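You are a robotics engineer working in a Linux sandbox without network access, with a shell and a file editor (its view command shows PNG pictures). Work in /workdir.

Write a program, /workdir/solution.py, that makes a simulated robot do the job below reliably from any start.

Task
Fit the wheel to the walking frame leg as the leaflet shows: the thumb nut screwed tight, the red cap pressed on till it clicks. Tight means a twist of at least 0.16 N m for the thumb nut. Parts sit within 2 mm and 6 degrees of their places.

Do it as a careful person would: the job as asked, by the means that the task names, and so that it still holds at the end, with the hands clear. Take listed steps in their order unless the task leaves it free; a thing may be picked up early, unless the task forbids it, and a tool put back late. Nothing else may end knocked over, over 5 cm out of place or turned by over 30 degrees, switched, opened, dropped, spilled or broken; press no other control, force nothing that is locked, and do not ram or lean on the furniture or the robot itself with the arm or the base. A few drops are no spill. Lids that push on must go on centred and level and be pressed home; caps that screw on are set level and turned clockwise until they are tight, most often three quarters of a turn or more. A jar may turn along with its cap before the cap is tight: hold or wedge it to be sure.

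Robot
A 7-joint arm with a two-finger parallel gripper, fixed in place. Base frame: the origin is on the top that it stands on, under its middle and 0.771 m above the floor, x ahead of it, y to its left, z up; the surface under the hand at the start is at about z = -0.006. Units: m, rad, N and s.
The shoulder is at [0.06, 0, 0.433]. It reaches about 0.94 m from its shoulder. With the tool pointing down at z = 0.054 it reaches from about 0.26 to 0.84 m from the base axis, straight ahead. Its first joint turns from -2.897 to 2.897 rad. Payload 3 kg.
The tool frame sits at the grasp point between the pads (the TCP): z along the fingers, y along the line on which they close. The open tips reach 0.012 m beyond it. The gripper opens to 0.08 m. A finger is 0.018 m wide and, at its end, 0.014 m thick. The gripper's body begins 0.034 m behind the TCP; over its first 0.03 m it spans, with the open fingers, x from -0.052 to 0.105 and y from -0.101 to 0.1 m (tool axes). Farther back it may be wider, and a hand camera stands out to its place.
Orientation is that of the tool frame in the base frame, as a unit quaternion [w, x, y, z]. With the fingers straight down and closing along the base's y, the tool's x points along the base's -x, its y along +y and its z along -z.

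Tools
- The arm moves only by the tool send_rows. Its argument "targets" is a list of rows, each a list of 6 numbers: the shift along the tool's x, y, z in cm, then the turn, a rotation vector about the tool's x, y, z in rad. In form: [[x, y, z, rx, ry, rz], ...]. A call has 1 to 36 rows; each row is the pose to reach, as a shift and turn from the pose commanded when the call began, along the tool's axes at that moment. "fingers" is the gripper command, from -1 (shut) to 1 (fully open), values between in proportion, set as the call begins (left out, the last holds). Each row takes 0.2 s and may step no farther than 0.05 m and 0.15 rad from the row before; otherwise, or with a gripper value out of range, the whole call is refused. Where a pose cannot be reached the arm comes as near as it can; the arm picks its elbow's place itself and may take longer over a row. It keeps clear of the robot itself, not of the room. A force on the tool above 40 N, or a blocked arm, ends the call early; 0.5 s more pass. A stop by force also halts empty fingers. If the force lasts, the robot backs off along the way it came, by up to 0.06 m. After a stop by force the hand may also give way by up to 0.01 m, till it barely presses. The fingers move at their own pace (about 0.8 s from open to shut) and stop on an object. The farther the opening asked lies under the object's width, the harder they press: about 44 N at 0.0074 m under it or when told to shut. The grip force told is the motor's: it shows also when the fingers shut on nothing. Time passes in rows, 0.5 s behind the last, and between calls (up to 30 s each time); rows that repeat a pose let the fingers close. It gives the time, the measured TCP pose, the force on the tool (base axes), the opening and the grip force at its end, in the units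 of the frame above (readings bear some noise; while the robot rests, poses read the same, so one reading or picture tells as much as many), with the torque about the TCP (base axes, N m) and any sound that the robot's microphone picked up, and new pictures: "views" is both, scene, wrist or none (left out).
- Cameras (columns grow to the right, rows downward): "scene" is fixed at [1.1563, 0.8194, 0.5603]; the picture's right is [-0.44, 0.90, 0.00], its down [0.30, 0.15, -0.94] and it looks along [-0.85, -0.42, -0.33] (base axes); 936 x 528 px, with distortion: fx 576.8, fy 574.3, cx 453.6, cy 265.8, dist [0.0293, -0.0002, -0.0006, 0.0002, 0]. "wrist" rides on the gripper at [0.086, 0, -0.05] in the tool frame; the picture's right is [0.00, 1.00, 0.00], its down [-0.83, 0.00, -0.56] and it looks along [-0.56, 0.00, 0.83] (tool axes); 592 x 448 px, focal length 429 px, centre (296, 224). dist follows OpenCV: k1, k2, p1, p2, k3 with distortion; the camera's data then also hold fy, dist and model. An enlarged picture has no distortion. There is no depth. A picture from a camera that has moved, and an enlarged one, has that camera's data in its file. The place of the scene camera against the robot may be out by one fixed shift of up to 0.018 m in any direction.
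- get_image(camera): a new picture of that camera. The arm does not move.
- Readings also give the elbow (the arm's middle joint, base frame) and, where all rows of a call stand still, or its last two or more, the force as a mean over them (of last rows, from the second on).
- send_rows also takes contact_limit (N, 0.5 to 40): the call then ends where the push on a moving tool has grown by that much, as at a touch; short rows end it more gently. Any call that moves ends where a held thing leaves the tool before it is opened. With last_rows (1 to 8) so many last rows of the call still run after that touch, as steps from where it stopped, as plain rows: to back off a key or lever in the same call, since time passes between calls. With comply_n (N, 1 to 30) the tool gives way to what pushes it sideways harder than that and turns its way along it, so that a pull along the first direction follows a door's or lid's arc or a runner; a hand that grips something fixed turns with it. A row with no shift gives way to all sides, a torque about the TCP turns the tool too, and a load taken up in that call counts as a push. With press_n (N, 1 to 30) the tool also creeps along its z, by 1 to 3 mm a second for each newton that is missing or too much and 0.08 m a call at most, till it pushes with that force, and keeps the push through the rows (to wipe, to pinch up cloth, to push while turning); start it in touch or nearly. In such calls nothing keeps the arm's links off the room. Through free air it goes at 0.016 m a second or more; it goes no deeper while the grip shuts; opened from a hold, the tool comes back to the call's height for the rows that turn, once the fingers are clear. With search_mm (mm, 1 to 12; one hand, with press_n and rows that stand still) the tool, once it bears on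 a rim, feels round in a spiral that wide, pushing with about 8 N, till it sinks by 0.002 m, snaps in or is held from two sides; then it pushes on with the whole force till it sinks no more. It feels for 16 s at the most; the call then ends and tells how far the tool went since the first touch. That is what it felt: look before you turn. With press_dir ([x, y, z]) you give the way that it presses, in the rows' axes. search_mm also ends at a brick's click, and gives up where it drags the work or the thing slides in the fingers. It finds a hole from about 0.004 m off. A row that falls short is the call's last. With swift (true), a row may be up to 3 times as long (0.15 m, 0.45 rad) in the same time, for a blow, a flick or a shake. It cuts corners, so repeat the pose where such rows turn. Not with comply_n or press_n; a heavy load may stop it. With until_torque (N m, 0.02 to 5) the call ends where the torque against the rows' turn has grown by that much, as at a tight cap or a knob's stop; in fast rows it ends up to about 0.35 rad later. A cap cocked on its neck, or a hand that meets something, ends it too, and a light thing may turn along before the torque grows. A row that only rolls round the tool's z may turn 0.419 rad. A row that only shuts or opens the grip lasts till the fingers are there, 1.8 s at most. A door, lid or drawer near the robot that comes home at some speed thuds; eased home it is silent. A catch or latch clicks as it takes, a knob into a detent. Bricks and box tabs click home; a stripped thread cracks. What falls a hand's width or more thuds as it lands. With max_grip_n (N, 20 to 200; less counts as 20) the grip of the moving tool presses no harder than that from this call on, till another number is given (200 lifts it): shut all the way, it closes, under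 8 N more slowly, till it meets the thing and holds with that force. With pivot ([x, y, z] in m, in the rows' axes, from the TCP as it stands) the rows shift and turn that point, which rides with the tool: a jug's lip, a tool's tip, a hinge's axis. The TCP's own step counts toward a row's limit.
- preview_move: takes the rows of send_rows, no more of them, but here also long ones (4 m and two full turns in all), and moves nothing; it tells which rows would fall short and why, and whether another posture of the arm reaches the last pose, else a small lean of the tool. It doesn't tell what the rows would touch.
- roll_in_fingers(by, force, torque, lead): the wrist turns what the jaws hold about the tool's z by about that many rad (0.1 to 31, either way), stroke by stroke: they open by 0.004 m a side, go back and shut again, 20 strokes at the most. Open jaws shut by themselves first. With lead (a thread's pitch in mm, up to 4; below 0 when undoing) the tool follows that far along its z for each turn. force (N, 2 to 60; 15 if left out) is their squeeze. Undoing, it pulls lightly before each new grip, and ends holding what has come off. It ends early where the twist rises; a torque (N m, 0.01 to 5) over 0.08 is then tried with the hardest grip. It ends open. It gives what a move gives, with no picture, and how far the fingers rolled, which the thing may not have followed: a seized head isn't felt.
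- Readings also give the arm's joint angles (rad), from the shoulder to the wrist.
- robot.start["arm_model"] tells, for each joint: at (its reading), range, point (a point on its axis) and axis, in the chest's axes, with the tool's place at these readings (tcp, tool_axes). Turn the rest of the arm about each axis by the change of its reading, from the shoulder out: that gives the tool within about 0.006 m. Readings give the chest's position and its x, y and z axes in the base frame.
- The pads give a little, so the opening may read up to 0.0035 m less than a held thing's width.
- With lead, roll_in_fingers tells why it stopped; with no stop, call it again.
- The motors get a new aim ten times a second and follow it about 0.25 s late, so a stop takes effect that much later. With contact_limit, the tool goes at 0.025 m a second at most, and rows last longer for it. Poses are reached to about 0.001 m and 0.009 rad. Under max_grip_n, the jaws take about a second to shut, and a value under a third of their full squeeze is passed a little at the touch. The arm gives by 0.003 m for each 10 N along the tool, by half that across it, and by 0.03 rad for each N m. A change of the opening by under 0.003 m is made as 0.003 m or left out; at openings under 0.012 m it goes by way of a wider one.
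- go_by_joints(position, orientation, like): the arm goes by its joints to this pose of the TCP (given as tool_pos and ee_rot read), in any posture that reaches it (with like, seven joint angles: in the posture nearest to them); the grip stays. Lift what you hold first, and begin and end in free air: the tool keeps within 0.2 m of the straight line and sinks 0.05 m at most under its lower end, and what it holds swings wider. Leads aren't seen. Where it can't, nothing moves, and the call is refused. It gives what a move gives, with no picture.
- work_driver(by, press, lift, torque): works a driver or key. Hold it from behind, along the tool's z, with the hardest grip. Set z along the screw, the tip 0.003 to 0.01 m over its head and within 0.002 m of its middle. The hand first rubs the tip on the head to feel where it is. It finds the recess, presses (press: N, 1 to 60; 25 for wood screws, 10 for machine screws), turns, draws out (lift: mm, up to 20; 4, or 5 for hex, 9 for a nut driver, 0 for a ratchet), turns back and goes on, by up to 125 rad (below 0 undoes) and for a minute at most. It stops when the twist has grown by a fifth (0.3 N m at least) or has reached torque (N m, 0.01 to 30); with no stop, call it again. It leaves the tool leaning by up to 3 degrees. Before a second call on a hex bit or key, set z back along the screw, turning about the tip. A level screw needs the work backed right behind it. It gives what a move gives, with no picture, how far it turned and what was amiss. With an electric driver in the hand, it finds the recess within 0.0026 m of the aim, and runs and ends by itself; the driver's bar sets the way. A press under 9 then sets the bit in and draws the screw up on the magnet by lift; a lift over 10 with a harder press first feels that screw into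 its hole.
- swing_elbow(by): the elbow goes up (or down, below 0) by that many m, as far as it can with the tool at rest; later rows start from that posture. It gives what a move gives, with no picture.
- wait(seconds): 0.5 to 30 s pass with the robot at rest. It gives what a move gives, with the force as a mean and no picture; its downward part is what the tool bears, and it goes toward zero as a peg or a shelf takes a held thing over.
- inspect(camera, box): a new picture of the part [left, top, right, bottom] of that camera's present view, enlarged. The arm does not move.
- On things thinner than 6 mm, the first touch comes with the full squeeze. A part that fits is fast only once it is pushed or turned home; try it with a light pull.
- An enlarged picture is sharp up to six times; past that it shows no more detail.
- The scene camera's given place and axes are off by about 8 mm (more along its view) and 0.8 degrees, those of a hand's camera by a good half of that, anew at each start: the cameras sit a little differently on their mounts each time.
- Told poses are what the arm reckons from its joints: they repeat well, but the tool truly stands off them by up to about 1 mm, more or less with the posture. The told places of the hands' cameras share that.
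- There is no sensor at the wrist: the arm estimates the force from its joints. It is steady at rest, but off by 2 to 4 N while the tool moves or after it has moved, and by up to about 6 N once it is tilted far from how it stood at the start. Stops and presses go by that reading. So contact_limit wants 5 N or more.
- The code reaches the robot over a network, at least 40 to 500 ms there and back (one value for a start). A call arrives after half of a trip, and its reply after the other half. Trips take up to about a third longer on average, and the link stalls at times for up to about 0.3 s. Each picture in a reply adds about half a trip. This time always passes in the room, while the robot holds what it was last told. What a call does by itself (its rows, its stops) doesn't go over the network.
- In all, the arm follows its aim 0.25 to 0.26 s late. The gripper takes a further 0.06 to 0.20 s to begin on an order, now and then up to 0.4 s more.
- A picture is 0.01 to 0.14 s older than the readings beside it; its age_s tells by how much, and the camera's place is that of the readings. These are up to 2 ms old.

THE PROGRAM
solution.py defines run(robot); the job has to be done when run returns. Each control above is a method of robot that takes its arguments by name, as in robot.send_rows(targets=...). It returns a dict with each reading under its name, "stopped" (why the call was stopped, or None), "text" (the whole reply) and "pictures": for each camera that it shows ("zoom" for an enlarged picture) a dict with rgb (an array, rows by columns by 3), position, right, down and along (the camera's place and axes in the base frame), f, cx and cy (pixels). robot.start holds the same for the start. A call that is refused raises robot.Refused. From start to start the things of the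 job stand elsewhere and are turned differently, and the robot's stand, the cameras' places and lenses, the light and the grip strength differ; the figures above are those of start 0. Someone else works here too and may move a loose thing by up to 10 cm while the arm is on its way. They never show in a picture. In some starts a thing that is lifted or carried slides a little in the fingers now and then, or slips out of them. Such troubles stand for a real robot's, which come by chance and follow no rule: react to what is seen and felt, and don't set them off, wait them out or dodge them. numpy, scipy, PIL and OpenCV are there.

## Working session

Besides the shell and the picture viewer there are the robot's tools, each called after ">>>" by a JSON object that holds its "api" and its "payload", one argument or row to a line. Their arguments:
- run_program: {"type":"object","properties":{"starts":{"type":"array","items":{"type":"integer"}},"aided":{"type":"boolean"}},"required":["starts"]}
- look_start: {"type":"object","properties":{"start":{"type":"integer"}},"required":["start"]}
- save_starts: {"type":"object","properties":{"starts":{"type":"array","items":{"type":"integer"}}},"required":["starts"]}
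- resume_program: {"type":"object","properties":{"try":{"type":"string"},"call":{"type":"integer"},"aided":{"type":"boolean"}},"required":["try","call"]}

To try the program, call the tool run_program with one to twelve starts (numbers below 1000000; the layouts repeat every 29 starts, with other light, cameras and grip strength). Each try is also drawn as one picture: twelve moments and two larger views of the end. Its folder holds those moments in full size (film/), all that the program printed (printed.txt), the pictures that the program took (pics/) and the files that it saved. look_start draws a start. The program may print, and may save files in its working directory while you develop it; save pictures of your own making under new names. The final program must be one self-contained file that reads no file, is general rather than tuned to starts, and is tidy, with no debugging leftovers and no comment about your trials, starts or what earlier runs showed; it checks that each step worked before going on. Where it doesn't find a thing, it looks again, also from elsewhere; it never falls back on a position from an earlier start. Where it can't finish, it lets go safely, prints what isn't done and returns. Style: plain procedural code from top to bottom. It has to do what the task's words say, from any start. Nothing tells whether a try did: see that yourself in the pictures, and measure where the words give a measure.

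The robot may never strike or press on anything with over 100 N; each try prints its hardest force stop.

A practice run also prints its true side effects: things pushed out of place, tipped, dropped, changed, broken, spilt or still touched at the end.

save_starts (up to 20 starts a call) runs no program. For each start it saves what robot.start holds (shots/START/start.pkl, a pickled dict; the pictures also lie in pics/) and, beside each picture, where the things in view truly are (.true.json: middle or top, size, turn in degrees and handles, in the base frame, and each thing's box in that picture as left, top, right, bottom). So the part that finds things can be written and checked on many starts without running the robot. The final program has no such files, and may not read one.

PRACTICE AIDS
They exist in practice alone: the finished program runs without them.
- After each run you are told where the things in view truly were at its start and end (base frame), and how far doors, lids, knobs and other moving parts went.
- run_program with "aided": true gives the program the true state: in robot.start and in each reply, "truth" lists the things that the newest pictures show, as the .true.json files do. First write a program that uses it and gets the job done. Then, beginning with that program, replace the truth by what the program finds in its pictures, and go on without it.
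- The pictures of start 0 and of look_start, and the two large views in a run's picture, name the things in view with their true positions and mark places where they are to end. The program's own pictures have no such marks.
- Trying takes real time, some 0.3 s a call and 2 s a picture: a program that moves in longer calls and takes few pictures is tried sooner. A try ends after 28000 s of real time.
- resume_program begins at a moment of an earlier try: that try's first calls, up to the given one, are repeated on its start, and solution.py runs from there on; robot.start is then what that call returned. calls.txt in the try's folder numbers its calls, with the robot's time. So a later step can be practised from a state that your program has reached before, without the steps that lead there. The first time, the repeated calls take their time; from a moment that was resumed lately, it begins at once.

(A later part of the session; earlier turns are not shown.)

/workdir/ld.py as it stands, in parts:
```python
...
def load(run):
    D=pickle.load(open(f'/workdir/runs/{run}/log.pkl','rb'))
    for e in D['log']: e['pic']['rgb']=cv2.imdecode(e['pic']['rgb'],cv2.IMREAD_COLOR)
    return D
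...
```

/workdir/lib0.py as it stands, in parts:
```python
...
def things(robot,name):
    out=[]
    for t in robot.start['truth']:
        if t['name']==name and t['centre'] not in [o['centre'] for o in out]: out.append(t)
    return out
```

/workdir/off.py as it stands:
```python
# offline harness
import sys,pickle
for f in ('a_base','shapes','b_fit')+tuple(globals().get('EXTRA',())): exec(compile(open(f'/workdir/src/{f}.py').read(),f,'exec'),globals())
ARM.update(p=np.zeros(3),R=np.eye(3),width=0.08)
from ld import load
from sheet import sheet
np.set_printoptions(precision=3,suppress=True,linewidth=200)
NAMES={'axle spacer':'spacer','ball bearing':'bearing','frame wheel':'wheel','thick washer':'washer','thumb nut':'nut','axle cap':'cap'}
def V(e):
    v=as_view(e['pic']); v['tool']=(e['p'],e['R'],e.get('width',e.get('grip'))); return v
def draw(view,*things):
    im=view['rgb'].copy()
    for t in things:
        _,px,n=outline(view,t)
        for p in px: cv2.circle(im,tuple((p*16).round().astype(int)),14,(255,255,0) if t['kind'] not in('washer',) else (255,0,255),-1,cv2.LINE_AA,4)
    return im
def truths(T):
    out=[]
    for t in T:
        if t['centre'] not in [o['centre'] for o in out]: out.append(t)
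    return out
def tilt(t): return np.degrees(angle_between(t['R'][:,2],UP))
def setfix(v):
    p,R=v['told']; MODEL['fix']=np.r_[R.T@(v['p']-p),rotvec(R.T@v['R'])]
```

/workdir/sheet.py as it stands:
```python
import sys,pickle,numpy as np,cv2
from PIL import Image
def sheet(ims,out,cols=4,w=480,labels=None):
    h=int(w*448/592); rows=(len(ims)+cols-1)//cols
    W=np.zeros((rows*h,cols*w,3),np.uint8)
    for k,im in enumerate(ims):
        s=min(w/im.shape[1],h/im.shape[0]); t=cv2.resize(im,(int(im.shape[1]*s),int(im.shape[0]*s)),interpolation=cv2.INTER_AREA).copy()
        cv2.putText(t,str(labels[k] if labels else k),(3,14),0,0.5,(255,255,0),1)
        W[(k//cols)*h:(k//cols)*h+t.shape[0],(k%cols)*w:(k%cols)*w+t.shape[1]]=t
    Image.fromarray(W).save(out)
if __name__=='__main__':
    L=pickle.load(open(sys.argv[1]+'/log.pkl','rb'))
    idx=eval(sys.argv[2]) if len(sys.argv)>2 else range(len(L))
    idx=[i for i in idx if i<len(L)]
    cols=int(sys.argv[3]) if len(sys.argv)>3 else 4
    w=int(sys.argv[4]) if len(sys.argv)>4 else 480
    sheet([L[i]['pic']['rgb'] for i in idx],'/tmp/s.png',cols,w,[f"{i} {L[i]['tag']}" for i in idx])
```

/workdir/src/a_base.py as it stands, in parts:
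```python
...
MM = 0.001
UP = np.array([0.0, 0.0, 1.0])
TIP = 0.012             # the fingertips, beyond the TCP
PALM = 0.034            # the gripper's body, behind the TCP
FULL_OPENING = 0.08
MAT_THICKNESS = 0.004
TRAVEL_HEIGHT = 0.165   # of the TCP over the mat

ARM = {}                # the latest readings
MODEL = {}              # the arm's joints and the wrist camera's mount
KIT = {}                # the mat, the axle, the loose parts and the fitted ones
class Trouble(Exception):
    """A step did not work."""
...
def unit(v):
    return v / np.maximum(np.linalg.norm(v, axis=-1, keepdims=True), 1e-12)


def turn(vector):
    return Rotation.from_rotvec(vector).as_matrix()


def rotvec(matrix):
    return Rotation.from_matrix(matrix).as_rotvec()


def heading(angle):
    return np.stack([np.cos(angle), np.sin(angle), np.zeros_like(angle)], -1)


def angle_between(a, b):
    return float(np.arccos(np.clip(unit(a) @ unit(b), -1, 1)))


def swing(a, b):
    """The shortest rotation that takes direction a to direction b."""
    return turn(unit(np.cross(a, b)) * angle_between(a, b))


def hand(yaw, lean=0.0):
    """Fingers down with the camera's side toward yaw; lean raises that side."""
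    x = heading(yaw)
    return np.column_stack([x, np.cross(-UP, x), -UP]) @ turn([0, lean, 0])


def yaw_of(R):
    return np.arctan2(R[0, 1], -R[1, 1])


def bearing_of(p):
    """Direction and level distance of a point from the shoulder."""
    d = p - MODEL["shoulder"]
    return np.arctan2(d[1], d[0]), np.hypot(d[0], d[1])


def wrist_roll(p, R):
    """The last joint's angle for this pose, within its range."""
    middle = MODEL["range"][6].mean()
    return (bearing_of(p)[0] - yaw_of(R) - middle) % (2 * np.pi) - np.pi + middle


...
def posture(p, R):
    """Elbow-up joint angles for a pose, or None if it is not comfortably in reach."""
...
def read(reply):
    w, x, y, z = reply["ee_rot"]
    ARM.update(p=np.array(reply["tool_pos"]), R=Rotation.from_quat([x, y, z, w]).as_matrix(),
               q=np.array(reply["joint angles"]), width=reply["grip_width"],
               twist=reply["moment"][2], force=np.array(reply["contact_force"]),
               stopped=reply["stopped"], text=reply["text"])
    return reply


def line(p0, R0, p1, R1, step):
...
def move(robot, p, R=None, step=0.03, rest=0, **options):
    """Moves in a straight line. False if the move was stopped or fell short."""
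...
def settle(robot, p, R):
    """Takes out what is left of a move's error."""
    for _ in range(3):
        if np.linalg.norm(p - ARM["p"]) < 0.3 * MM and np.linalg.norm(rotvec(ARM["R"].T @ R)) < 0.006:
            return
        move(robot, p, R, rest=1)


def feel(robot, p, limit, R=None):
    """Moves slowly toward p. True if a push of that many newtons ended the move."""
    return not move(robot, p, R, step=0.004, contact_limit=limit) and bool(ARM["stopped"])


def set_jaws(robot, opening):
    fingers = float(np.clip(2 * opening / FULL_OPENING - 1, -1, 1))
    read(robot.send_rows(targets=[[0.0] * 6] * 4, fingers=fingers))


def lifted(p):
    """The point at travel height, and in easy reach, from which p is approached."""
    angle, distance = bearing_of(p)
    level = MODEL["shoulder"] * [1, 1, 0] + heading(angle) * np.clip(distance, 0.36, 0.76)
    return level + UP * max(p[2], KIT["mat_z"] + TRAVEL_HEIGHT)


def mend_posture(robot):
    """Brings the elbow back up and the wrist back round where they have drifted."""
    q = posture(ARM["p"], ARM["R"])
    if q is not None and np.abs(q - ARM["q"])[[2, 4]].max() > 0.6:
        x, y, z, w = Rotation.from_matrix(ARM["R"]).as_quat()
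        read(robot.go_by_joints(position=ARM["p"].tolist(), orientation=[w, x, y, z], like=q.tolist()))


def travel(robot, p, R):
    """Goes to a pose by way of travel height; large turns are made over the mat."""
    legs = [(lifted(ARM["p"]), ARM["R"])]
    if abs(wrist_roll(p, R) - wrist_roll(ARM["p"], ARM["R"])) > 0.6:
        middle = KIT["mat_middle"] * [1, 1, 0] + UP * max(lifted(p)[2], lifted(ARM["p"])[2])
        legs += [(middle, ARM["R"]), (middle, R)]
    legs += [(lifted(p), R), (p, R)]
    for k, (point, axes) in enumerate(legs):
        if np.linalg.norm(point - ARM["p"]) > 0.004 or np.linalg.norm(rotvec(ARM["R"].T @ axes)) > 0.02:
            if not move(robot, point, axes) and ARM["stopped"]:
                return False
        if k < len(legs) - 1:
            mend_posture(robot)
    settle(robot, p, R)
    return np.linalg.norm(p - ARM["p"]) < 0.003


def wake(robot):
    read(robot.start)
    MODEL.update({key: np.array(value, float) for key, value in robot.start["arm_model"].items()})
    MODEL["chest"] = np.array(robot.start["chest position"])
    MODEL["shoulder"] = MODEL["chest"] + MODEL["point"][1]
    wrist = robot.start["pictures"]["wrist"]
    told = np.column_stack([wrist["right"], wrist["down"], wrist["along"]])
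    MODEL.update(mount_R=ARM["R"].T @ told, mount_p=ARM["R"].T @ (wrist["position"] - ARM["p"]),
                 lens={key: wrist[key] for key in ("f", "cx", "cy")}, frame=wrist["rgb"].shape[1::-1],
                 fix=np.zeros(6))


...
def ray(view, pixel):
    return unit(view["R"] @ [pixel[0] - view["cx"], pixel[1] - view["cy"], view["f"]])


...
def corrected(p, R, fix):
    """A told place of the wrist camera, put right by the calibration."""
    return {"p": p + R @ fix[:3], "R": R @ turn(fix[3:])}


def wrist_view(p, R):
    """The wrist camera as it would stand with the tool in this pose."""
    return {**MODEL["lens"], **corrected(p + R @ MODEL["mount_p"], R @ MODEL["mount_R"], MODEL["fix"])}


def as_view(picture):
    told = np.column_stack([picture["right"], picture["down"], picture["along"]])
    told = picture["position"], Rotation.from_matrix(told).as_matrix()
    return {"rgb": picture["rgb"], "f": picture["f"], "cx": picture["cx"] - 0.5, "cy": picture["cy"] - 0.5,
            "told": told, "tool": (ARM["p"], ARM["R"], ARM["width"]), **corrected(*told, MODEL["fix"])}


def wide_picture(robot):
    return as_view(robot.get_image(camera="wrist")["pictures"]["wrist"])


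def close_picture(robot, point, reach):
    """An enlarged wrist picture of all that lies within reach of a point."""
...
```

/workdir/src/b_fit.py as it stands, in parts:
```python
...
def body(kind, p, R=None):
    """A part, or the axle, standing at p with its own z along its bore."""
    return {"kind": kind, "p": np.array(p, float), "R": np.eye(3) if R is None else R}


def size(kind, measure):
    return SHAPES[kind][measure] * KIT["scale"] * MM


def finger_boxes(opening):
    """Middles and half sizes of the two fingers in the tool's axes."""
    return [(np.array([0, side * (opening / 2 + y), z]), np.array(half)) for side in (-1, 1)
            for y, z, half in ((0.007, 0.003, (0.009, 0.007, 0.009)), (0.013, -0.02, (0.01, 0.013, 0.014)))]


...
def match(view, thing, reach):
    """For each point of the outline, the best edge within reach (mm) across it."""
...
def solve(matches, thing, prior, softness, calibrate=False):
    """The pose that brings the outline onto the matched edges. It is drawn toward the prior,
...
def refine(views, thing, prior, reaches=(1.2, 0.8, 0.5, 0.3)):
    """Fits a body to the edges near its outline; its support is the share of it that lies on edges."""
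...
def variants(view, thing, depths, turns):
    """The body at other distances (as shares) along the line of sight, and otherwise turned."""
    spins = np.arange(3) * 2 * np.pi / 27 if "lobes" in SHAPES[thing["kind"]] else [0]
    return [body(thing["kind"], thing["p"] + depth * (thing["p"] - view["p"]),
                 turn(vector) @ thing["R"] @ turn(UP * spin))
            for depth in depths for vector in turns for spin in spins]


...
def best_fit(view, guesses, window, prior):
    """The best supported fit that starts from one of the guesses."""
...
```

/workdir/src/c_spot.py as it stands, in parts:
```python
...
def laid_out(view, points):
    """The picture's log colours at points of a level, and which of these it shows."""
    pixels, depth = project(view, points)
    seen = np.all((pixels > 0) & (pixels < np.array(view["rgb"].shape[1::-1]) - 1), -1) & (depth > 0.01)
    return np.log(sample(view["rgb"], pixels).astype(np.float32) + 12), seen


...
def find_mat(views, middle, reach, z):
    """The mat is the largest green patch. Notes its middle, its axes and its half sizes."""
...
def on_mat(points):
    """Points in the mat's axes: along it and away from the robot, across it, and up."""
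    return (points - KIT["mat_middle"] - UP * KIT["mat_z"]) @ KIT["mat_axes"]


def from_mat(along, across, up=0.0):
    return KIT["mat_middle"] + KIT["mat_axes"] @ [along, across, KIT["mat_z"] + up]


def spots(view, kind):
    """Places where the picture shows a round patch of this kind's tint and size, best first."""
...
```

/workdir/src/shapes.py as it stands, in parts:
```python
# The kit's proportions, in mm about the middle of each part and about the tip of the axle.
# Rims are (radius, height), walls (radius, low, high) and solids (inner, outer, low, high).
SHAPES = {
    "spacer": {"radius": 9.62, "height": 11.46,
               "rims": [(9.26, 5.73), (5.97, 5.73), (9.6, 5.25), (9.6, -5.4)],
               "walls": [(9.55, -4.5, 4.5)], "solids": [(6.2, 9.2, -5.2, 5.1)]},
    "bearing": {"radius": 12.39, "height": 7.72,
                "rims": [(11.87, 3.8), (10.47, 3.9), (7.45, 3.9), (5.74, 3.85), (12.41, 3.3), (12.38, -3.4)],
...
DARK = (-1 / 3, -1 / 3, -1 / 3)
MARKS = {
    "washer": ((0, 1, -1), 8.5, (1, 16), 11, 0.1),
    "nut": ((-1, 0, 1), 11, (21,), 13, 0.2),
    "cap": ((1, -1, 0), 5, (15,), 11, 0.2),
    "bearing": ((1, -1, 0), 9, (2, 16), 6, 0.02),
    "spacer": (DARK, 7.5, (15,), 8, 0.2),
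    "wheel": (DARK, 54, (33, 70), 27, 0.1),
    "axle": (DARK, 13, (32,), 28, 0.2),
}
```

```bash
cd /workdir && python3 - <<'E'
s=open('src/a_base.py').read()
a=s.index('def feel('); b=s.index('def set_jaws')
s=s[:a]+'''def feel(robot, p, limit, R=None):
    """Moves slowly toward p. False if a push of that many newtons keeps the tool from getting there."""
    for _ in range(4):
        before, width = ARM["p"], ARM["width"]
        if move(robot, p, R, step=0.004, contact_limit=limit):
            return True
        if np.linalg.norm(ARM["p"] - before) < MM or ARM["width"] < width - 0.004:
            break
    return np.linalg.norm(p - ARM["p"]) < 0.7 * MM


'''+s[b:]
a=s.index('def travel('); b=s.index('def wake')
s=s[:a]+'''def over_mat(p):
    """The nearest point to p at which the hand can turn without sweeping past the mat's sides."""
    along, across, up = on_mat(p)
    return lifted(from_mat(along, np.clip(across, -0.06, 0.06), up))


def travel(robot, p, R):
    """Goes to a pose by way of travel height. False if it did not get there."""
    start, end = lifted(ARM["p"]), lifted(p)
    legs = [(start, ARM["R"]), (end, R), (p, R)]
    if abs(wrist_roll(p, R) - wrist_roll(ARM["p"], ARM["R"])) > 0.3:
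        legs[1:1] = [(over_mat(start), ARM["R"]), (over_mat(end), R)]
    for k, (point, axes) in enumerate(legs):
        if np.linalg.norm(point - ARM["p"]) > 0.003 or np.linalg.norm(rotvec(ARM["R"].T @ axes)) > 0.02:
            if not move(robot, point, axes, step=0.035) and (ARM["stopped"] or np.linalg.norm(point - ARM["p"]) > 0.03):
                return False
        if k < len(legs) - 1:
            mend_posture(robot)
    settle(robot, p, R)
    return np.linalg.norm(p - ARM["p"]) < 0.003


'''+s[b:]
s=s.replace('''               stopped=reply["stopped"], text=reply["text"])
''','''               stopped=reply["stopped"], text=reply["text"])
    ARM["heard"] = ARM.get("heard", "") + reply["text"].partition("heard:")[2].partition("\\n")[0]
''')
s=s.replace('''def as_view(picture):''','''def seeing(point, R, distance, row=None):
    """Where the TCP has to be for the wrist camera to show a point at that distance, in that row."""
    view = wrist_view(np.zeros(3), R)
    return point - view["p"] - distance * ray(view, (view["cx"], view["cy"] if row is None else row))


def as_view(picture):''')
open('src/a_base.py','w').write(s)
s=open('src/shapes.py').read()
for k,t in (('spacer',-4.4),('bearing',-3.0),('wheel',8.5),('washer',-3.2),('nut',-4.0),('cap',-4.0)):
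    import re
    s=re.sub(r'("%s": \{"radius": [\d.]+, "height": [\d.]+,)'%k,r'\1 "tips": %s,'%t,s)
s=s.replace('"axle": (DARK, 13, (32,), 28, 0.2)','"axle": (DARK, 16, (30,), 28, 0.1)')
s=s.replace("# Rims are","# Tips is how far down the fingertips take it. Rims are").replace("(radius, low, high) and solids","(radius, low, high)\n# and solids")
s+='''
# The leaflet's order. Each part has the height of its middle when seated, against the axle's tip,
# and how far over that seat the fingers have to let it go at the latest (both in mm).
STEPS = [("spacer", -73.7, 3.0), ("bearing", -64.0, 3.0), ("wheel", -49.3, -1.5), ("bearing", -34.9, 8.0),
         ("washer", -29.0, 3.0), ("nut", -17.7, 5.0), ("cap", -2.1, -2.0)]
'''
open('src/shapes.py','w').write(s)
E
cat > src/d_plan.py <<'E'


# ----------------------------------------------------------------- planning

def box(low, high):
    low, high = np.array(low) * MM, np.array(high) * MM
    return (low + high) / 2, (high - low) / 2


# The hand without its fingers, in the tool's axes: palm, body, wrist, side block, camera, bracket.
HAND_BOXES = [box((-22, -102, -70), (22, 102, -34)), box((-32, -102, -110), (32, 102, -70)),
              box((-50, -50, -220), (50, 50, -110)), box((-52, -17, -85), (-20, 17, -45)),
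              box((72, -22, -90), (112, 22, -48)), box((20, -20, -100), (85, 20, -70))]
CORNERS = np.array([(x, y, z) for x in (-1, 1) for y in (-1, 1) for z in (-1, 1)])


def rim_points(thing):
    rings = [heading(np.linspace(0, 2 * np.pi, int(8 + 0.7 * radius), endpoint=False)) * radius + UP * height
             for radius, height in SHAPES[thing["kind"]]["rims"]]
    return thing["p"] + KIT["scale"] * MM * np.vstack(rings) @ thing["R"].T


def lattice(xs, ys, zs):
    return np.stack(np.meshgrid(xs, ys, zs), -1).reshape(-1, 3)


def obstacles(things):
    """Points on the leg in its jig, on the axle, on the robot's own stand and on these things."""
    leg = np.vstack([lattice(np.arange(-282, 41, 10.0), np.linspace(-27.5, 27.5, 5), [-79]),
                     lattice([-4, 4], [-4, 4], np.arange(-70, 1, 10.0))])
    plate = np.vstack([lattice([0.15], np.linspace(-0.13, 0.22, 25), [0.06, 0.1]),
                       lattice(np.linspace(-0.1, 0.15, 18), [-0.13, 0.22], [0.06, 0.1])])
    column = MODEL["shoulder"] * [1, 1, 0] + np.vstack([0.1 * heading(np.linspace(-2, 2, 16)) + UP * z
                                                        for z in np.arange(0.12, 0.4, 0.03)])
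    leg = KIT["axle"]["p"] + KIT["scale"] * MM * leg @ KIT["leg_axes"].T
    return np.vstack([leg, plate, column] + [rim_points(thing) for thing in things])


def floor_under(points):
    inside = np.all(np.abs(on_mat(points)[:, :2]) < KIT["mat_half"] + 0.004, 1)
    return KIT["mat_z"] - MAT_THICKNESS * ~inside


def crowding(path, R, opening, points):
    """How near a hand on this path comes to things, as a cost; infinite if it would touch one.
    What stands well beside the mat is not known, so reaching out there costs too."""
    local = (points[np.linalg.norm(points - path[0], axis=1) < 0.33] - path[:, None]) @ R
    gaps = [(np.abs(local - middle) - half).max(-1).min(initial=1) for middle, half in finger_boxes(opening) + HAND_BOXES]
    corners = on_mat(path[0] + np.vstack([middle + CORNERS * half for middle, half in HAND_BOXES]) @ R.T)
    fingers, rest = min(gaps[:4]), min(*gaps[4:], corners[:, 2].min() - 0.004)
    if fingers < 1.5 * MM or rest < 4 * MM:
        return np.inf
    beside = np.abs(corners[:, 1]).max() - KIT["mat_half"][1] - 0.06
    return max(0, 1 - fingers / 0.006) + max(0, 1 - rest / 0.014) + max(0, beside / 0.03)


def way_out(p, direction, length):
    """The path that draws back from p, and goes on from there to travel height."""
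    ready = p + direction * length
    return np.vstack([np.linspace(p, ready, 4), np.linspace(ready, lifted(ready), 6)[1:]])


def cheapest(options, opening, points, avoid=()):
    """The best of these (cost, path, R) that is clear and in reach, or None. Those to avoid cost more."""
    middle, present = MODEL["range"][6].mean(), wrist_roll(ARM["p"], ARM["R"])
    priced = []
    for cost, path, R in options:
        roll = wrist_roll(path[0], R)
        cost += 0.06 * abs(roll - present) + 0.03 * (roll - middle) ** 2
        priced.append((cost + 2 * sum(np.trace(R.T @ other) > 2.8 for other in avoid), path, R))
    best = None
    for cost, path, R in sorted(priced, key=lambda option: option[0]):
        if best and cost > best["cost"]:
            break
        cost += crowding(path, R, opening, points)
        if cost < (best["cost"] if best else np.inf) and all(posture(path[k], R) is not None for k in (-1, 3, 0)):
            best = {"cost": cost, "p": path[0], "ready": path[3], "R": R}
    return best


def open_for(kind):
    return 2 * size(kind, "radius") + 0.009 if kind != "wheel" else 0.048 * KIT["scale"]


def plan_grasp(part, others, avoid=()):
    """A way to take a part by its sides, as deep and as square as its surroundings allow."""
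    kind, axis = part["kind"], part["R"][:, 2]
    opening, points = open_for(kind), obstacles(others)
    ends = lattice([-0.009, 0.009], np.outer([-1, 1], opening / 2 + np.array([-0.004, 0.014])).ravel(), [TIP])
    options = []
    for yaw in np.arctan2(axis[1], axis[0]) + np.arange(24) * np.pi / 12:
        for lean in np.arange(-6, 7) * 0.15:
            R = swing(UP, axis) @ hand(yaw, lean)
            inset = np.clip(0.014 * lean, -0.005, 0.005)
            shallow = (0.009 - abs(inset)) * abs(np.sin(lean))
            p = part["p"] + axis * (size(kind, "tips") + shallow) - R @ [-inset, 0, TIP]
            tips = p + ends @ R.T
            rise = max(0, (floor_under(tips) + 0.8 * MM - tips[:, 2]).max())
            hold = size(kind, "height") / 2 - size(kind, "tips") - shallow - rise
            if hold > 2.2 * MM:
                path = way_out(p + axis * rise, -R[:, 2], 0.045)
                eye = wrist_view(path[3], R)["p"]
                sight = np.linspace(part["p"], eye, 14)[2:]
                hidden = np.linalg.norm(points[:, None] - sight, axis=2).min() < 0.009
                options.append((abs(lean) + max(0, 6.5 - hold / MM) * 0.3 + 100 * rise + 1.5 * hidden, path, R))
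    return cheapest(options, opening, points, avoid)


def upright(R, middle):
    """The pose, near to R, in which the held part stands upright with its middle there."""
    R = swing(R @ KIT["held"]["R"][:, 2], UP) @ R
    return middle - R @ KIT["held"]["p"], R


def plan_upright(middle, points, avoid=()):
    """A way to lower the held part, upright, to that place."""
    level = swing(KIT["held"]["R"][:, 2], -UP)
    poses = [upright(hand(yaw) @ level, middle) for yaw in yaw_of(ARM["R"]) + np.arange(24) * np.pi / 12]
    return cheapest([(0, way_out(p, UP, 0.04), R) for p, R in poses], open_for(KIT["held"]["kind"]), points, avoid)


def around_axle():
    """The obstacles, but for the axle and what sits close round it."""
    points = obstacles(KIT["loose"] + KIT["fitted"])
    return points[np.linalg.norm((points - KIT["axle"]["p"])[:, :2], axis=1) > 0.03]


def plan_touch(point, lean, opening):
    """A way to bring the fingertips' lowest edge straight down along the axle, to a point."""
    turned = [hand(yaw, lean) for yaw in yaw_of(ARM["R"]) + np.arange(24) * np.pi / 12]
    rise = KIT["axle"]["p"][2] + 0.02 - point[2]
    plan = cheapest([(0, way_out(point - R @ lowest_edge(lean), UP, rise), R) for R in turned], opening, around_axle())
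    if plan is None:
        raise Trouble("the hand finds no room at the axle")
    return plan


def lowest_edge(lean):
    return np.array([-0.009 * np.sign(lean), 0, TIP])


def on_axle(height):
    """The point of the axle at a height in mm of the drawing."""
    return KIT["axle"]["p"] + UP * height * KIT["scale"] * MM


def free_places(near):
    """Open places on the mat, well away from the axle and from the other parts, nearest first."""
    half_length, half_width = KIT["mat_half"] - 0.025
    points = obstacles(KIT["loose"])
    places = [from_mat(along, across) for along in np.arange(-half_length, half_length, 0.02)
              for across in np.arange(-half_width, half_width, 0.02)]
    places = [p for p in places if 0.34 < bearing_of(p)[1] < 0.72
              and np.linalg.norm((p - KIT["axle"]["p"])[:2]) > 0.15
              and np.linalg.norm((points - p)[:, :2], axis=1).min() > 0.042]
    return sorted(places, key=lambda p: np.linalg.norm(p - near) + max(0, 0.42 - bearing_of(p)[1]) * 3)
E
cat > src/e_look.py <<'E'


# ------------------------------------------------------------------ looking

TILTS = [np.zeros(3)] + [heading(k * np.pi / 4) * tilt for tilt in (0.17, 0.33) for k in range(8)]


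def fit_lying(view, kind, p, window):
    """Fits a part that lies on the counter near p."""
    guess = body(kind, p)
    depths = np.arange(-1, 2) * 0.02 if KIT["calibrated"] else np.arange(-3, 4) * 0.03
    prior = guess, np.array([window, window, 0.005 if KIT["calibrated"] else 0.03]), 0.25
    part = best_fit(view, variants(view, guess, depths, TILTS), window, prior)
    return {**part, "view": view} if part["support"] > GOOD_FIT else None


def missing(kind):
    return KIT["to_fit"].count(kind) - [part["kind"] for part in KIT["loose"]].count(kind)


def taken(point):
    return any(np.linalg.norm((part["p"] - point)[:2]) < size(part["kind"], "radius") + 0.006 for part in KIT["loose"])


def go_and_see(robot, point, distance, yaw):
    """Holds the wrist camera over a point, as steeply as the arm's reach allows."""
    for extra in (0, 0.6, -0.6):
        for lean in (0.6, 0.45, 0.75, 0.3, 0.15, 0.0):
            R = hand(yaw + extra, lean)
            p = seeing(point, R, distance)
            if posture(p, R) is not None and posture(lifted(p), R) is not None:
                if travel(robot, p, R):
                    return True
                break
    return False


def scan(robot, keen):
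    """Takes a picture, and a closer one of each spot in it that may be a part not yet found."""
    view = wide_picture(robot)
    for kind in [kind for kind in MARKS if missing(kind) > 0]:
        spotted = [point for score, point in spots(view, kind) if keen or score > 2 * MARKS[kind][-1]]
        for point in [point for point in spotted if not taken(point)][:4 if keen else 2]:
            if missing(kind) > 0 and not taken(point):
                close = close_picture(robot, point, size(kind, "radius") + 0.016)
                part = fit_lying(close, kind, point - UP * size(kind, "height") * 0.3, 0.008)
                if part and not taken(part["p"]):
                    KIT["loose"].append(part)
    return view


def toward_robot():
    return np.arctan2(-KIT["mat_axes"][1, 0], -KIT["mat_axes"][0, 0])


def search(robot, places=()):
    """Looks for the missing parts: at these places first, then along the mat and beside it."""
    stops = [(place, 0.3, turned) for place in places for turned in (0, -1.6, 1.6)]
    stops += [(from_mat(along, across), distance, turned)
              for across, distance, turned in ((0, 0.36, 0), (-0.1, 0.33, 0.5), (0.1, 0.4, -0.5))
              for along in (-0.18, 0.02, 0.24)]
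    for point, distance, turned in stops:
        if not any(missing(kind) > 0 for kind in KIT["to_fit"]):
            return
        if go_and_see(robot, point, distance, toward_robot() + turned):
            scan(robot, True)
    lost = sorted({kind for kind in KIT["to_fit"] if missing(kind) > 0})
    if lost:
        raise Trouble("not found: " + ", ".join(lost))


def survey(robot):
    """Finds the mat with the scene camera, then the parts with the wrist camera. Returns its pictures."""
    scene = robot.start["pictures"]["scene"]
    move(robot, ARM["p"] + UP * max(0.34 - ARM["p"][2], 0.01))
    for angle in (0.8, -1.6, 0.8, 0.0):
        if find_mat([as_view(scene)], np.zeros(3), 1.0, 0.0):
            break
        move(robot, turn(UP * angle) @ ARM["p"], turn(UP * angle) @ ARM["R"])
        scene = robot.get_image(camera="scene")["pictures"]["scene"]
    else:
        raise Trouble("the mat was not found")
    views = [scan(robot, False) for along in (0.0, -0.2, 0.24)
             if go_and_see(robot, from_mat(along, 0), 0.39, toward_robot())]
    find_mat(views, KIT["mat_middle"], 0.5, KIT["mat_z"])
    search(robot)
    return views


def fit_axle(view, guess, window, height_spread):
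    depths = np.arange(-5, 6) * 0.03 if height_spread > 0.003 else [0]
    prior = guess, np.array([window, window, height_spread]), 0.01
    return best_fit(view, variants(view, guess, depths, TILTS[:1]), window, prior)


def find_axle(robot, views):
    """The axle stands on the leg's black end block. Returns pictures of its tip from three sides."""
    blocks = sorted([(score, point, view) for view in views for score, point in spots(view, "axle")
                     if np.all(np.abs(on_mat(point)[:2]) < KIT["mat_half"] - 0.02) and not taken(point)],
                    key=lambda block: -block[0])
    for _, point, wide in blocks[:5]:
        axle, sightings = body("axle", point + UP * 0.08), []
        for turned in (0.9, 0.0, -0.9, -1.8, 1.8):
            R = hand(toward_robot() + turned)
            if len(sightings) < 3 and travel(robot, seeing(axle["p"], R, 0.15), R):
                view = close_picture(robot, axle["p"], 0.03)
                fit = fit_axle(view, axle, 0.018, 0.02)
                if fit["support"] > GOOD_FIT:
                    axle = body("axle", fit["p"])
                    sightings.append((view, fit))
                elif not sightings and turned == 0.0:
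                    break
        if len(sightings) == 3:
            sides = point + np.outer([1, -1], KIT["mat_axes"][:, 0])[:, None] * np.arange(0.04, 0.14, 0.004)[:, None]
            greens = (laid_out(wide, sides)[0] @ [-1, 1, 0]).mean(1)
            KIT.update(axle=axle, leg_axes=KIT["mat_axes"] @ turn(UP * np.pi * (greens[0] < greens[1])))
            return sightings
    raise Trouble("the axle was not found")


def carried_over(view, thing):
    """Puts a picture right by the present calibration, and with it a body that was fitted to it."""
    p, R = view["p"], view["R"]
    view.update(corrected(*view["told"], MODEL["fix"]))
    local = (thing["p"] - p) @ R * KIT["scale"] / thing["scale"]
    return {**thing, "p": view["p"] + view["R"] @ local, "R": view["R"] @ R.T @ thing["R"], "scale": KIT["scale"]}


def calibrate_on(robot, part):
    """Sees one part from six poses. Only the camera's true mount and the kit's true scale fit them all."""
    toward = bearing_of(part["p"])[0] + np.pi
    points = obstacles(KIT["loose"])
    views, matches = [], []
    for turned, lean, offset in ((1.5, 0.0, (0, 0, 90)), (1.5, 0.3, (40, 80, 160)), (0.0, 0.45, (-10, 0, 90)),
                                 (0.0, -0.15, (30, -70, 150)), (-1.5, 0.0, (0, 0, 90)), (-1.5, 0.3, (40, -30, 110))):
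        options = []
        for more_turn, more_lean, back in lattice([-0.4, 0, 0.4], [-0.3, -0.15, 0, 0.15], [0, 20, 40]):
            R = hand(toward + turned + more_turn, lean + more_lean)
            p = part["p"] - R @ (np.array(offset) + UP * back) * MM
            options.append((abs(more_turn) + 2 * abs(more_lean) + back / 40, way_out(p, UP, 0.01), R))
        plan = cheapest(options, FULL_OPENING, np.vstack([points, points + UP * 0.015]))
        if plan and travel(robot, plan["p"], plan["R"]):
            view = close_picture(robot, part["p"], size(part["kind"], "radius") + 0.018)
            fit = fit_lying(view, part["kind"], part["p"], 0.018)
            if fit:
                part = {**fit, "R": swing(UP, fit["R"][:, 2])}
                views.append(view)
                matches.append(match(view, refine([view], part, (part, 0.01, 0.3)), 0.3))
    if len(views) < 5:
        return False
    prior = body(part["kind"], part["p"]), 0.03, 0.3
    for reach in (6.0, 1.0, 0.6, 0.4):
        part = solve(matches, part, prior, reach / 2, calibrate=True)
        for view in views:
            view.update(corrected(*view["told"], MODEL["fix"]))
        matches = [match(view, part, min(reach, 1.0)) for view in views]
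    fits = [refine([view], part, (part, 0.003, 0.3)) for view in views]
    misses = [np.linalg.norm(np.cross(fit["p"] - part["p"], unit(part["p"] - view["p"]))) for view, fit in zip(views, fits)]
    if max(misses) < 0.6 * MM and min(fit["support"] for fit in fits) > 0.45:
        return True
    MODEL["fix"], KIT["scale"] = np.zeros(6), 1.0
    return False


def measure_kit(robot):
    """Finds everything, calibrates the wrist camera, and puts all the places right by it."""
    views = survey(robot)
    sightings = find_axle(robot, views)
    KIT["mat_z"] = KIT["axle"]["p"][2] - size("axle", "height")
    targets = [part for kind in ("washer", "cap", "spacer", "bearing") for part in KIT["loose"] if part["kind"] == kind]
    if not any(calibrate_on(robot, part) for part in targets):
        raise Trouble("the wrist camera could not be calibrated")
    tips = [carried_over(view, fit) for view, fit in sightings]
    guess = body("axle", np.median([tip["p"] for tip in tips], 0))
    matches = [match(view, tip, 0.3) for (view, _), tip in zip(sightings, tips)]
    KIT["axle"] = body("axle", solve(matches, guess, (guess, 0.01, 0.005), 2.0)["p"])
    KIT.update(calibrated=True, mat_z=KIT["axle"]["p"][2] - size("axle", "height"))
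    KIT["loose"] = [carried_over(part["view"], part) for part in KIT["loose"]]
    for view in views:
        view.update(corrected(*view["told"], MODEL["fix"]))
    find_mat(views, KIT["mat_middle"], 0.5, KIT["mat_z"])


def look_at_axle(robot, R, row=None):
    """Measures anew where the axle's tip is, since the leg has some play in its jig."""
    for distance, turned in ((0.14, 0.0), (0.15, 0.5), (0.13, -0.5), (0.14, 1.2)):
        axes = turn(UP * turned) @ R
        p = seeing(KIT["axle"]["p"], axes, distance, row)
        if travel(robot, p, axes):
            view = close_picture(robot, KIT["axle"]["p"] - UP * 0.005, 0.016)
            fit = fit_axle(view, KIT["axle"], 0.006 + 0.01 * abs(turned), 0.2 * MM)
            if fit["support"] > 0.45:
                KIT["axle"]["p"][:2] = fit["p"][:2]
                return True
        elif KIT["held"] and not holding():
            return False
    raise Trouble("the axle's tip was not seen")


def height_on_axle(robot, kind, seat):
    """How far over its seat a part is seen on the axle, or None if it isn't there."""
    for turned in (0.0, 1.0, -1.0):
        look_at_axle(robot, hand(yaw_of(ARM["R"]) + turned))
        middle = on_axle(seat / 2)
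        view = close_picture(robot, middle, size(kind, "radius") + 0.006 - seat * 0.3 * MM)
        guesses = [guess for height in np.arange(seat - 2, 10, 2.0)
                   for guess in variants(view, body(kind, on_axle(height)), [0], TILTS[:1])]
        fit = best_fit(view, guesses, 1.5 * MM, (body(kind, middle), np.array([0.5 * MM, 0.5 * MM, 0.1]), 0.03))
        if fit["support"] > 0.45 and np.linalg.norm((fit["p"] - middle)[:2]) < 0.004:
            return fit["p"][2] - on_axle(seat)[2]
    return None


def holding():
    return KIT["held"] is not None and ARM["width"] > 0.75 * (open_for(KIT["held"]["kind"]) - 0.01)


def look_in_hand(robot):
    """Measures how the part sits in the fingers. False if it isn't seen there."""
    kind, p, R = KIT["held"]["kind"], ARM["p"], ARM["R"]
    guess = body(kind, p + R @ KIT["held"]["p"], R @ KIT["held"]["R"])
    view = close_picture(robot, guess["p"], size(kind, "radius") + 0.006)
    for spread in (1, 3):
        turns = [R[:, 1] * angle for angle in np.arange(-2 * spread, 2 * spread + 1) * 0.13]
        guesses = variants(view, guess, np.arange(-spread, spread + 1) * 0.025, turns)
        fit = best_fit(view, guesses, 0.004 * spread, (guess, 0.004 * spread, 0.3 * spread))
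        if fit["support"] > GOOD_FIT:
            break
    if fit["support"] < 0.45:
        return False
    KIT["held"] = body(kind, (fit["p"] - p) @ R, R.T @ fit["R"])
    return True
E
cat > src/f_task.py <<'E'


# ----------------------------------------------------------------- handling

def other_than(part):
    return [other for other in KIT["loose"] if other is not part]


def lost(robot, place):
    """A part is not where it was: finds it again."""
    KIT["held"] = None
    set_jaws(robot, FULL_OPENING)
    search(robot, [place * [1, 1, 0] + UP * KIT["mat_z"]])


def reach_for(robot, part, avoid):
    """Brings the open hand up to a part and looks at it there. Returns the part as seen and the grasp."""
    for looks in range(4):
        plan = plan_grasp(part, other_than(part) + KIT["fitted"], avoid)
        if plan is None:
            raise Trouble(f"the hand finds no room to take the {part['kind']}")
        near = np.linalg.norm(plan["ready"] - ARM["p"]) < 0.012 and np.trace(plan["R"].T @ ARM["R"]) > 2.9
        if not (move(robot, plan["ready"], plan["R"], rest=1) if near else travel(robot, plan["ready"], plan["R"])):
            avoid.append(plan["R"])
            continue
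        if near and looks:
            return part, plan
        view = close_picture(robot, part["p"], size(part["kind"], "radius") + 0.012)
        seen = fit_lying(view, part["kind"], part["p"], 0.012)
        KIT["loose"] = other_than(part) + ([seen] if seen else [])
        if seen is None:
            lost(robot, part["p"])
            avoid.append(plan["R"])
            break
        part = seen
    return part, None


def pick(robot, part, avoid):
    """One try at taking a part. True if it hangs in the fingers and has been measured there."""
    kind = part["kind"]
    set_jaws(robot, open_for(kind))
    part, plan = reach_for(robot, part, avoid)
    if plan is None:
        return False
    if not feel(robot, plan["p"], 7, plan["R"]) and np.linalg.norm(plan["p"] - ARM["p"]) > 1.5 * MM:
        avoid.append(plan["R"])
        move(robot, plan["ready"])
        return False
    set_jaws(robot, 0)
    KIT["loose"] = other_than(part)
    KIT["held"] = body(kind, (part["p"] - ARM["p"]) @ ARM["R"], ARM["R"].T @ part["R"])
    move(robot, ARM["p"] + part["R"][:, 2] * 0.006, step=0.003)
    move(robot, plan["ready"] + UP * 0.004, step=0.015)
    if holding() and look_in_hand(robot):
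        return True
    avoid.append(plan["R"])
    if holding():
        feel(robot, plan["p"] + UP * MM, 7)
        set_jaws(robot, open_for(kind))
        move(robot, plan["ready"])
    lost(robot, part["p"])
    return False


def put_down(robot):
    """Stands the held part on an open place of the mat."""
    kind = KIT["held"]["kind"]
    points = obstacles(KIT["loose"] + KIT["fitted"])
    for place in free_places(ARM["p"])[:12]:
        plan = plan_upright(place + UP * size(kind, "height") / 2, points)
        arrived = plan is not None and travel(robot, plan["ready"], plan["R"])
        if not holding():
            return lost(robot, ARM["p"])
        if arrived:
            look_in_hand(robot)
            p, R = upright(ARM["R"], place + UP * size(kind, "height") / 2)
            feel(robot, p - UP * 0.002, 5, R)
            KIT["loose"].append(body(kind, place + UP * size(kind, "height") / 2))
            set_jaws(robot, open_for(kind))
            KIT["held"] = None
            move(robot, ARM["p"] + UP * 0.04, step=0.015)
            return None
    raise Trouble(f"there is no free place for the {kind}")


def grasp_cost(part, fitted):
    plan = plan_grasp(part, other_than(part) + fitted)
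    return plan["cost"] if plan else np.inf


def clear_way_for_wheel(robot, seat):
    """Moves the parts that the fitted wheel would cover, or keep the hand from."""
    wheel, avoid = body("wheel", on_axle(seat)), []
    for _ in range(12):
        covered = [part for part in KIT["loose"] if part["kind"] != "wheel"
                   and grasp_cost(part, [wheel]) > min(grasp_cost(part, []), 3) + 0.6]
        if not covered:
            return
        if pick(robot, covered[0], avoid):
            put_down(robot)
            avoid = []
    raise Trouble("parts still lie where the wheel would cover them")


# ----------------------------------------------------------------- assembly

def hover(robot, avoid):
    """Brings the held part, upright, to just over the axle's tip. False if that did not work."""
    kind = KIT["held"]["kind"]
    plan = plan_upright(KIT["axle"]["p"] - UP * 0.03, around_axle(), avoid)
    if plan is None or not look_at_axle(robot, plan["R"], 65 if kind == "wheel" else None):
        return False
    avoid.append(plan["R"])
    for _ in range(4):
        p, R = upright(ARM["R"], KIT["axle"]["p"] + UP * (size(kind, "height") / 2 + 0.005))
        if np.linalg.norm(p - ARM["p"]) < 1.5 * MM and np.linalg.norm(rotvec(ARM["R"].T @ R)) < 0.04:
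            settle(robot, p, R)
            return True
        move(robot, p + UP * 0.004 * (ARM["p"][2] > p[2] + 0.01), R, step=0.015)
        settle(robot, p, R)
        if not (holding() and look_in_hand(robot)):
            break
    return False


def slide_on(robot, seat, early):
    """Slides the held part down the axle as far as the hand can follow. True if it is on."""
    kind, tip, start = KIT["held"]["kind"], KIT["axle"]["p"], ARM["p"]
    p, R = upright(ARM["R"], on_axle(seat + early))
    p[2] += max(0, (p - tip) @ R[:, 2] - PALM + 0.005) / -R[2, 2]

    def depth():
        return tip[2] - (ARM["p"] + ARM["R"] @ KIT["held"]["p"])[2] + size(kind, "height") / 2

    if not feel(robot, p, 6, R) and holding() and kind != "nut" and depth() > (12 if kind == "wheel" else 1.3) * MM:
        feel(robot, p, 30, R)
    if holding() and depth() < min(size(kind, "height") * 0.8, 0.005 if kind == "cap" else 1):
        move(robot, start + UP * 0.005, step=0.005)
        return False
    return True


def withdraw(robot):
    """Draws the hand straight up, off the axle."""
    move(robot, ARM["p"] + UP * max(KIT["axle"]["p"][2] + 0.035 - ARM["p"][2], 0.01), step=0.015)


def put_on_axle(robot, kind, seat, early):
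    """One try at threading the held part. It ends on the axle or, failing that, loose on the counter."""
    avoid = []
    for _ in range(3):
        if hover(robot, avoid) and slide_on(robot, seat, early):
            set_jaws(robot, open_for(kind))
            KIT["held"] = None
            withdraw(robot)
            return True
        if not holding():
            lost(robot, ARM["p"])
            return False
    put_down(robot)
    return False


def press_home(robot, kind, seat, over, force):
    """Pushes a part down the axle with the fingertips. Far down, the hand leans so that its palm passes the tip."""
    top = seat + SHAPES[kind]["height"] / 2
    lean = 0.82 if top < -38 else 0.0
    opening = {"wheel": 0.026, "cap": 0.0}.get(kind, 2 * size("axle", "radius") + 0.004)
    plan = plan_touch(on_axle(top), lean, opening)
    set_jaws(robot, opening)
    look_at_axle(robot, plan["R"])
    R = plan["R"]
    seated = on_axle(top) - R @ lowest_edge(lean)
    ready = seated + UP * (max(-top * KIT["scale"] * MM, over) + 0.01)
    move(robot, ready, R, step=0.015)
    settle(robot, ready, R)
    if feel(robot, seated + UP * (over + 0.002), 8, R):
        feel(robot, seated - UP * 0.003, force, R)
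    move(robot, ready, R, step=0.015)


def carried_twist(robot):
    """Twists the nut on, and returns the torque that falls away when the fingers let it go."""
    set_jaws(robot, 0)
    read(robot.send_rows(targets=[[0, 0, 0, 0, 0, 0.01 * k] for k in range(1, 31)], until_torque=0.28))
    read(robot.wait(seconds=0.5))
    loaded = ARM["twist"]
    set_jaws(robot, open_for("nut"))
    read(robot.wait(seconds=0.5))
    return abs(loaded - ARM["twist"])


def screw_down(robot, seat, over):
    """One round of turning the nut clockwise. True if it ends tight."""
    set_jaws(robot, open_for("nut") + 0.004)
    R = hand(bearing_of(KIT["axle"]["p"])[0] + np.pi - MODEL["range"][6].mean())
    look_at_axle(robot, R)
    p = on_axle(seat - 1) + UP * (over + TIP)
    move(robot, p + UP * 0.03, R, step=0.015)
    settle(robot, p + UP * 0.03, R)
    tight = False
    if feel(robot, p, 7, R):
        for _ in range(2):
            read(robot.roll_in_fingers(by=31, lead=1.5, torque=0.3))
            if ARM["stopped"]:
                tight = "torque asked for" in ARM["text"] and carried_twist(robot) > 0.2
                break
    withdraw(robot)
    return tight


def drive_home(robot, kind, seat):
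    """Sees a threaded part to its seat. False if it turns out not to be on the axle."""
    tight = False
    for attempt in range(5):
        over = height_on_axle(robot, kind, seat)
        if over is None:
            return False
        fast = {"nut": tight, "cap": "snap" in ARM["heard"] or "click" in ARM["heard"]}.get(kind, True)
        if fast and over < (1.8 if kind in ("nut", "cap") else 0.9) * MM:
            KIT["fitted"].append(body(kind, on_axle(seat) + UP * over))
            return True
        if kind == "nut":
            tight = screw_down(robot, seat, over)
        else:
            press_home(robot, kind, seat, over, 36 if attempt else 30)
    raise Trouble(f"the {kind} is on the axle but not home")


def fit_part(robot, kind, seat, early):
    avoid = []
    for _ in range(10):
        if kind == "wheel":
            clear_way_for_wheel(robot, seat)
        part = min((part for part in KIT["loose"] if part["kind"] == kind),
                   key=lambda part: np.linalg.norm(part["p"] - KIT["axle"]["p"]))
        if not pick(robot, part, avoid):
            continue
        ARM["heard"] = ""
        if kind in ("bearing", "cap") and angle_between(KIT["held"]["R"][:, 2], -UP) > 0.25:
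            put_down(robot)
        elif put_on_axle(robot, kind, seat, early):
            if drive_home(robot, kind, seat):
                return
            lost(robot, KIT["axle"]["p"])
        avoid = []
    raise Trouble(f"the {kind} did not get onto the axle")


def let_go(robot):
    """Puts down whatever is held and lifts the open hand clear."""
    try:
        if holding():
            put_down(robot)
    except Trouble:
        feel(robot, ARM["p"] * [1, 1, 0] + UP * KIT["mat_z"], 5)
    set_jaws(robot, max(ARM["width"] + 0.01, 0.03))
    move(robot, ARM["p"] + UP * max(KIT["mat_z"] + 0.22 - ARM["p"][2], 0.01), step=0.02)


def run(robot):
    wake(robot)
    KIT.clear()
    KIT.update(scale=1.0, mat_z=0.0, calibrated=False, held=None, loose=[], fitted=[],
               to_fit=[kind for kind, _, _ in STEPS])
    try:
        measure_kit(robot)
        for kind, seat, early in STEPS:
            fit_part(robot, kind, seat, early)
            KIT["to_fit"].remove(kind)
        print("Done: the wheel is fitted, the nut is tight and the cap has clicked on.")
    except (Trouble, robot.Refused) as trouble:
        print(f"Not done: {trouble}. Still to fit: {', '.join(KIT['to_fit'])}.")
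    let_go(robot)
E
python3 - <<'E'
s=open('/workdir/src/b_fit.py').read()
s=s.replace('''"R": np.eye(3) if R is None else R}''','''"R": np.eye(3) if R is None else R, "scale": KIT["scale"]}''')
open('/workdir/src/b_fit.py','w').write(s)
s=open('/workdir/src/a_base.py').read()
s=s.replace("TRAVEL_HEIGHT = 0.165   # of the TCP over the mat\n","TRAVEL_HEIGHT = 0.165   # of the TCP over the mat\nGOOD_FIT = 0.55         # the share of an outline that has to lie on edges\n")
open('/workdir/src/a_base.py','w').write(s)
E
cat > build.sh <<'E'
#!/bin/bash
# ./build.sh [dev] [extra.py]
cd /workdir
python3 - "$@" <<'P'
import sys
r=lambda f:open(f'src/{f}.py').read()
a=r('a_base'); k=a.index('\nARM = {}')
s=a[:k]+r('shapes')+a[k:]+''.join(r(f) for f in ('b_fit','c_spot','d_plan','e_look','f_task'))
for f in sys.argv[:0:-1]: s+='\n'+r(f)
open('solution.py','w').write(s); compile(s,'s','exec'); print(s.count('\n'),'lines')
P
E
chmod +x build.sh
cat > t_plan.py <<'E'
EXTRA=('c_spot','d_plan')
exec(open('off.py').read())
import time,json
MODEL.update(load('010_start0')['model']); MODEL['fix']=np.zeros(6)
for s in range(20):
    T=truths(json.load(open(f'shots/{s}/pics/000_scene.true.json'))['things']+json.load(open(f'shots/{s}/pics/000_wrist.true.json'))['things'])
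    leg=[t for t in T if t['name']=='walking frame leg'][0]; k=KIT['scale']=leg['size'][0]/.3
    a=np.radians(leg['yaw']); u=heading(a); w=np.cross(UP,u); ax=np.array(leg['centre'])+u*(leg['size'][0]/2-leg['size'][1]/2); ax[2]=leg['foot_top_z'][1]
    A=np.column_stack([u,w,UP]); KIT.update(axle=body('axle',ax),leg_axes=A,mat_axes=A,mat_middle=(ax-w*0.032*k)*[1,1,0],mat_half=np.array([.315,.105])*k,mat_z=leg['foot_top_z'][0],fitted=[])
    ARM.update(p=ax+UP*.06,R=hand(a+np.pi)); P=[]
    for t in T:
        if t['name'] in NAMES:
            m=on_mat(np.array(t['centre'])); d=w*np.sign(m[1]) if abs(m[0])<0.28 else u*np.sign(m[0])
            P.append(body(NAMES[t['name']],t['centre'],turn(np.cross(UP,d)*np.radians(t['tilt']))))
    KIT['loose']=P; out=''; t0=time.time(); wh=body('wheel',on_axle(-49.3))
    for p in P:
        o=[q for q in P if q is not p]; g=plan_grasp(p,o)
        out+=f" {p['kind'][:3]} r{bearing_of(p['p'])[1]:.2f}:"+(f"{g['cost']:.1f}/{np.degrees(np.arcsin(g['R'][:,0]@p['R'][:,2])):.0f}" if g else 'NONE')
        if p['kind'] not in('spacer','wheel'):
            h=plan_grasp(p,[q for q in o if q['kind'] not in('wheel','spacer')]+[wh])
            if not h or h['cost']>g['cost']+0.6: out+='[stage]'
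    pt=plan_touch(on_axle(-60),0.82,0.0135)
    print(s,out,'push',round(np.degrees((yaw_of(pt['R'])-a)%(2*np.pi))),round(pt['cost'],1),'free',len(free_places(ax)),round(time.time()-t0))
E
python3 t_plan.py
```

```text
0  spa r0.38:0.7/-26 bea r0.33:0.1/0 whe r0.73:0.0/0 bea r0.33:0.9/-9 was r0.56:0.5/0 nut r0.49:0.2/0[stage] cap r0.66:0.2/0 push 180 0.0 free 8 3
1  spa r0.45:0.2/0 bea r0.29:0.3/0 whe r0.72:0.0/0 bea r0.23:0.7/9 was r0.56:0.5/0 nut r0.55:0.0/0 cap r0.63:0.2/0 push 180 0.0 free 10 2
2  spa r0.53:0.1/0 bea r0.35:0.1/0 whe r0.81:0.3/-17 bea r0.34:0.9/0 was r0.62:0.4/0 nut r0.69:0.0/0 cap r0.72:0.1/0 push 180 0.0 free 3 3
3  spa r0.41:0.2/0 bea r0.26:3.4/0 whe r0.72:0.1/0 bea r0.31:1.2/-17 was r0.57:0.6/0 nut r0.57:0.0/0 cap r0.51:0.1/0[stage] push 180 0.0 free 17 3
4  spa r0.46:0.7/0 bea r0.26:0.2/0 whe r0.67:0.0/0 bea r0.28:1.7/0 was r0.53:0.4/0 nut r0.63:0.2/0 cap r0.56:0.0/0 push 180 0.0 free 2 3
5  spa r0.51:0.1/0 bea r0.40:0.1/0 whe r0.77:0.0/0 bea r0.30:0.1/0 was r0.63:0.5/0 nut r0.57:0.2/0[stage] cap r0.60:0.2/9[stage] push 180 0.0 free 5 3
6  spa r0.33:0.0/0 bea r0.23:1.9/9 whe r0.67:0.0/0 bea r0.28:0.8/-17 was r0.48:0.5/0 nut r0.57:0.1/0 cap r0.55:0.0/0 push 180 0.0 free 10 3
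7  spa r0.37:0.2/0 bea r0.23:0.8/9 whe r0.71:0.0/0 bea r0.24:2.1/9 was r0.50:0.5/0 nut r0.47:0.0/0[stage] cap r0.54:0.2/0 push 180 0.0 free 25 3
8  spa r0.41:0.0/0 bea r0.36:0.2/0 whe r0.67:0.0/0 bea r0.31:0.8/-9 was r0.55:0.5/0 nut r0.53:0.1/0 cap r0.61:0.1/0 push 180 0.0 free 1 2
9  spa r0.51:0.2/0 bea r0.35:0.1/0 whe r0.77:0.0/0 bea r0.35:1.2/-17 was r0.61:0.5/0 nut r0.65:0.0/0 cap r0.56:1.9/-26[stage] push 180 0.0 free 5 4
10  spa r0.41:0.6/-26 bea r0.31:0.2/0 whe r0.70:0.0/0 bea r0.34:0.5/0 was r0.55:0.5/0 nut r0.50:0.1/0[stage] cap r0.54:0.3/0 push 180 0.0 free 2 3
11  spa r0.42:1.8/0 bea r0.41:0.9/-17 whe r0.82:0.7/-34 bea r0.35:1.0/-17 was r0.61:0.6/0 nut r0.66:0.2/0 cap r0.64:0.0/0 push 180 0.0 free 13 3
12  spa r0.48:1.1/0 bea r0.30:0.2/0 whe r0.69:0.0/0 bea r0.23:2.9/-26 was r0.56:0.5/0 nut r0.56:0.1/0 cap r0.58:0.1/0[stage] push 180 0.0 free 3 5
13  spa r0.40:0.1/0 bea r0.25:1.1/-17 whe r0.67:0.0/0 bea r0.20:1.6/26 was r0.48:0.6/0 nut r0.54:0.2/0 cap r0.49:0.0/0 push 180 0.0 free 14 3
14  spa r0.40:0.0/0 bea r0.25:0.9/-9 whe r0.67:0.0/0 bea r0.32:0.9/-17 was r0.54:0.6/0 nut r0.62:0.2/0 cap r0.47:0.2/-9[stage] push 180 0.0 free 1 3
15  spa r0.43:0.8/0 bea r0.30:0.6/0 whe r0.73:0.0/0 bea r0.21:2.5/-26 was r0.54:0.4/0 nut r0.54:0.0/0 cap r0.61:0.0/0 push 180 0.0 free 9 4
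16  spa r0.54:0.2/0 bea r0.47:0.2/0 whe r0.82:0.5/-26 bea r0.37:0.1/0 was r0.70:0.5/0 nut r0.70:0.0/0 cap r0.65:0.0/0[stage] push 165 0.1 free 1 3
17  spa r0.46:0.4/-17 bea r0.35:0.1/0 whe r0.75:0.0/0 bea r0.23:0.4/9 was r0.56:0.5/0 nut r0.63:0.1/0 cap r0.54:0.1/0[stage] push 180 0.0 free 12 3
18  spa r0.50:0.2/0 bea r0.40:1.1/-17 whe r0.77:0.0/0 bea r0.36:1.1/-17 was r0.62:0.4/0 nut r0.58:0.9/-17[stage] cap r0.58:0.0/0[stage] push 180 0.0 free 9 4
19  spa r0.36:0.1/0 bea r0.29:0.8/-17 whe r0.69:0.0/0 bea r0.27:0.3/0 was r0.51:0.5/0 nut r0.60:0.2/0 cap r0.46:0.1/0[stage] push 180 0.0 free 9 3
```

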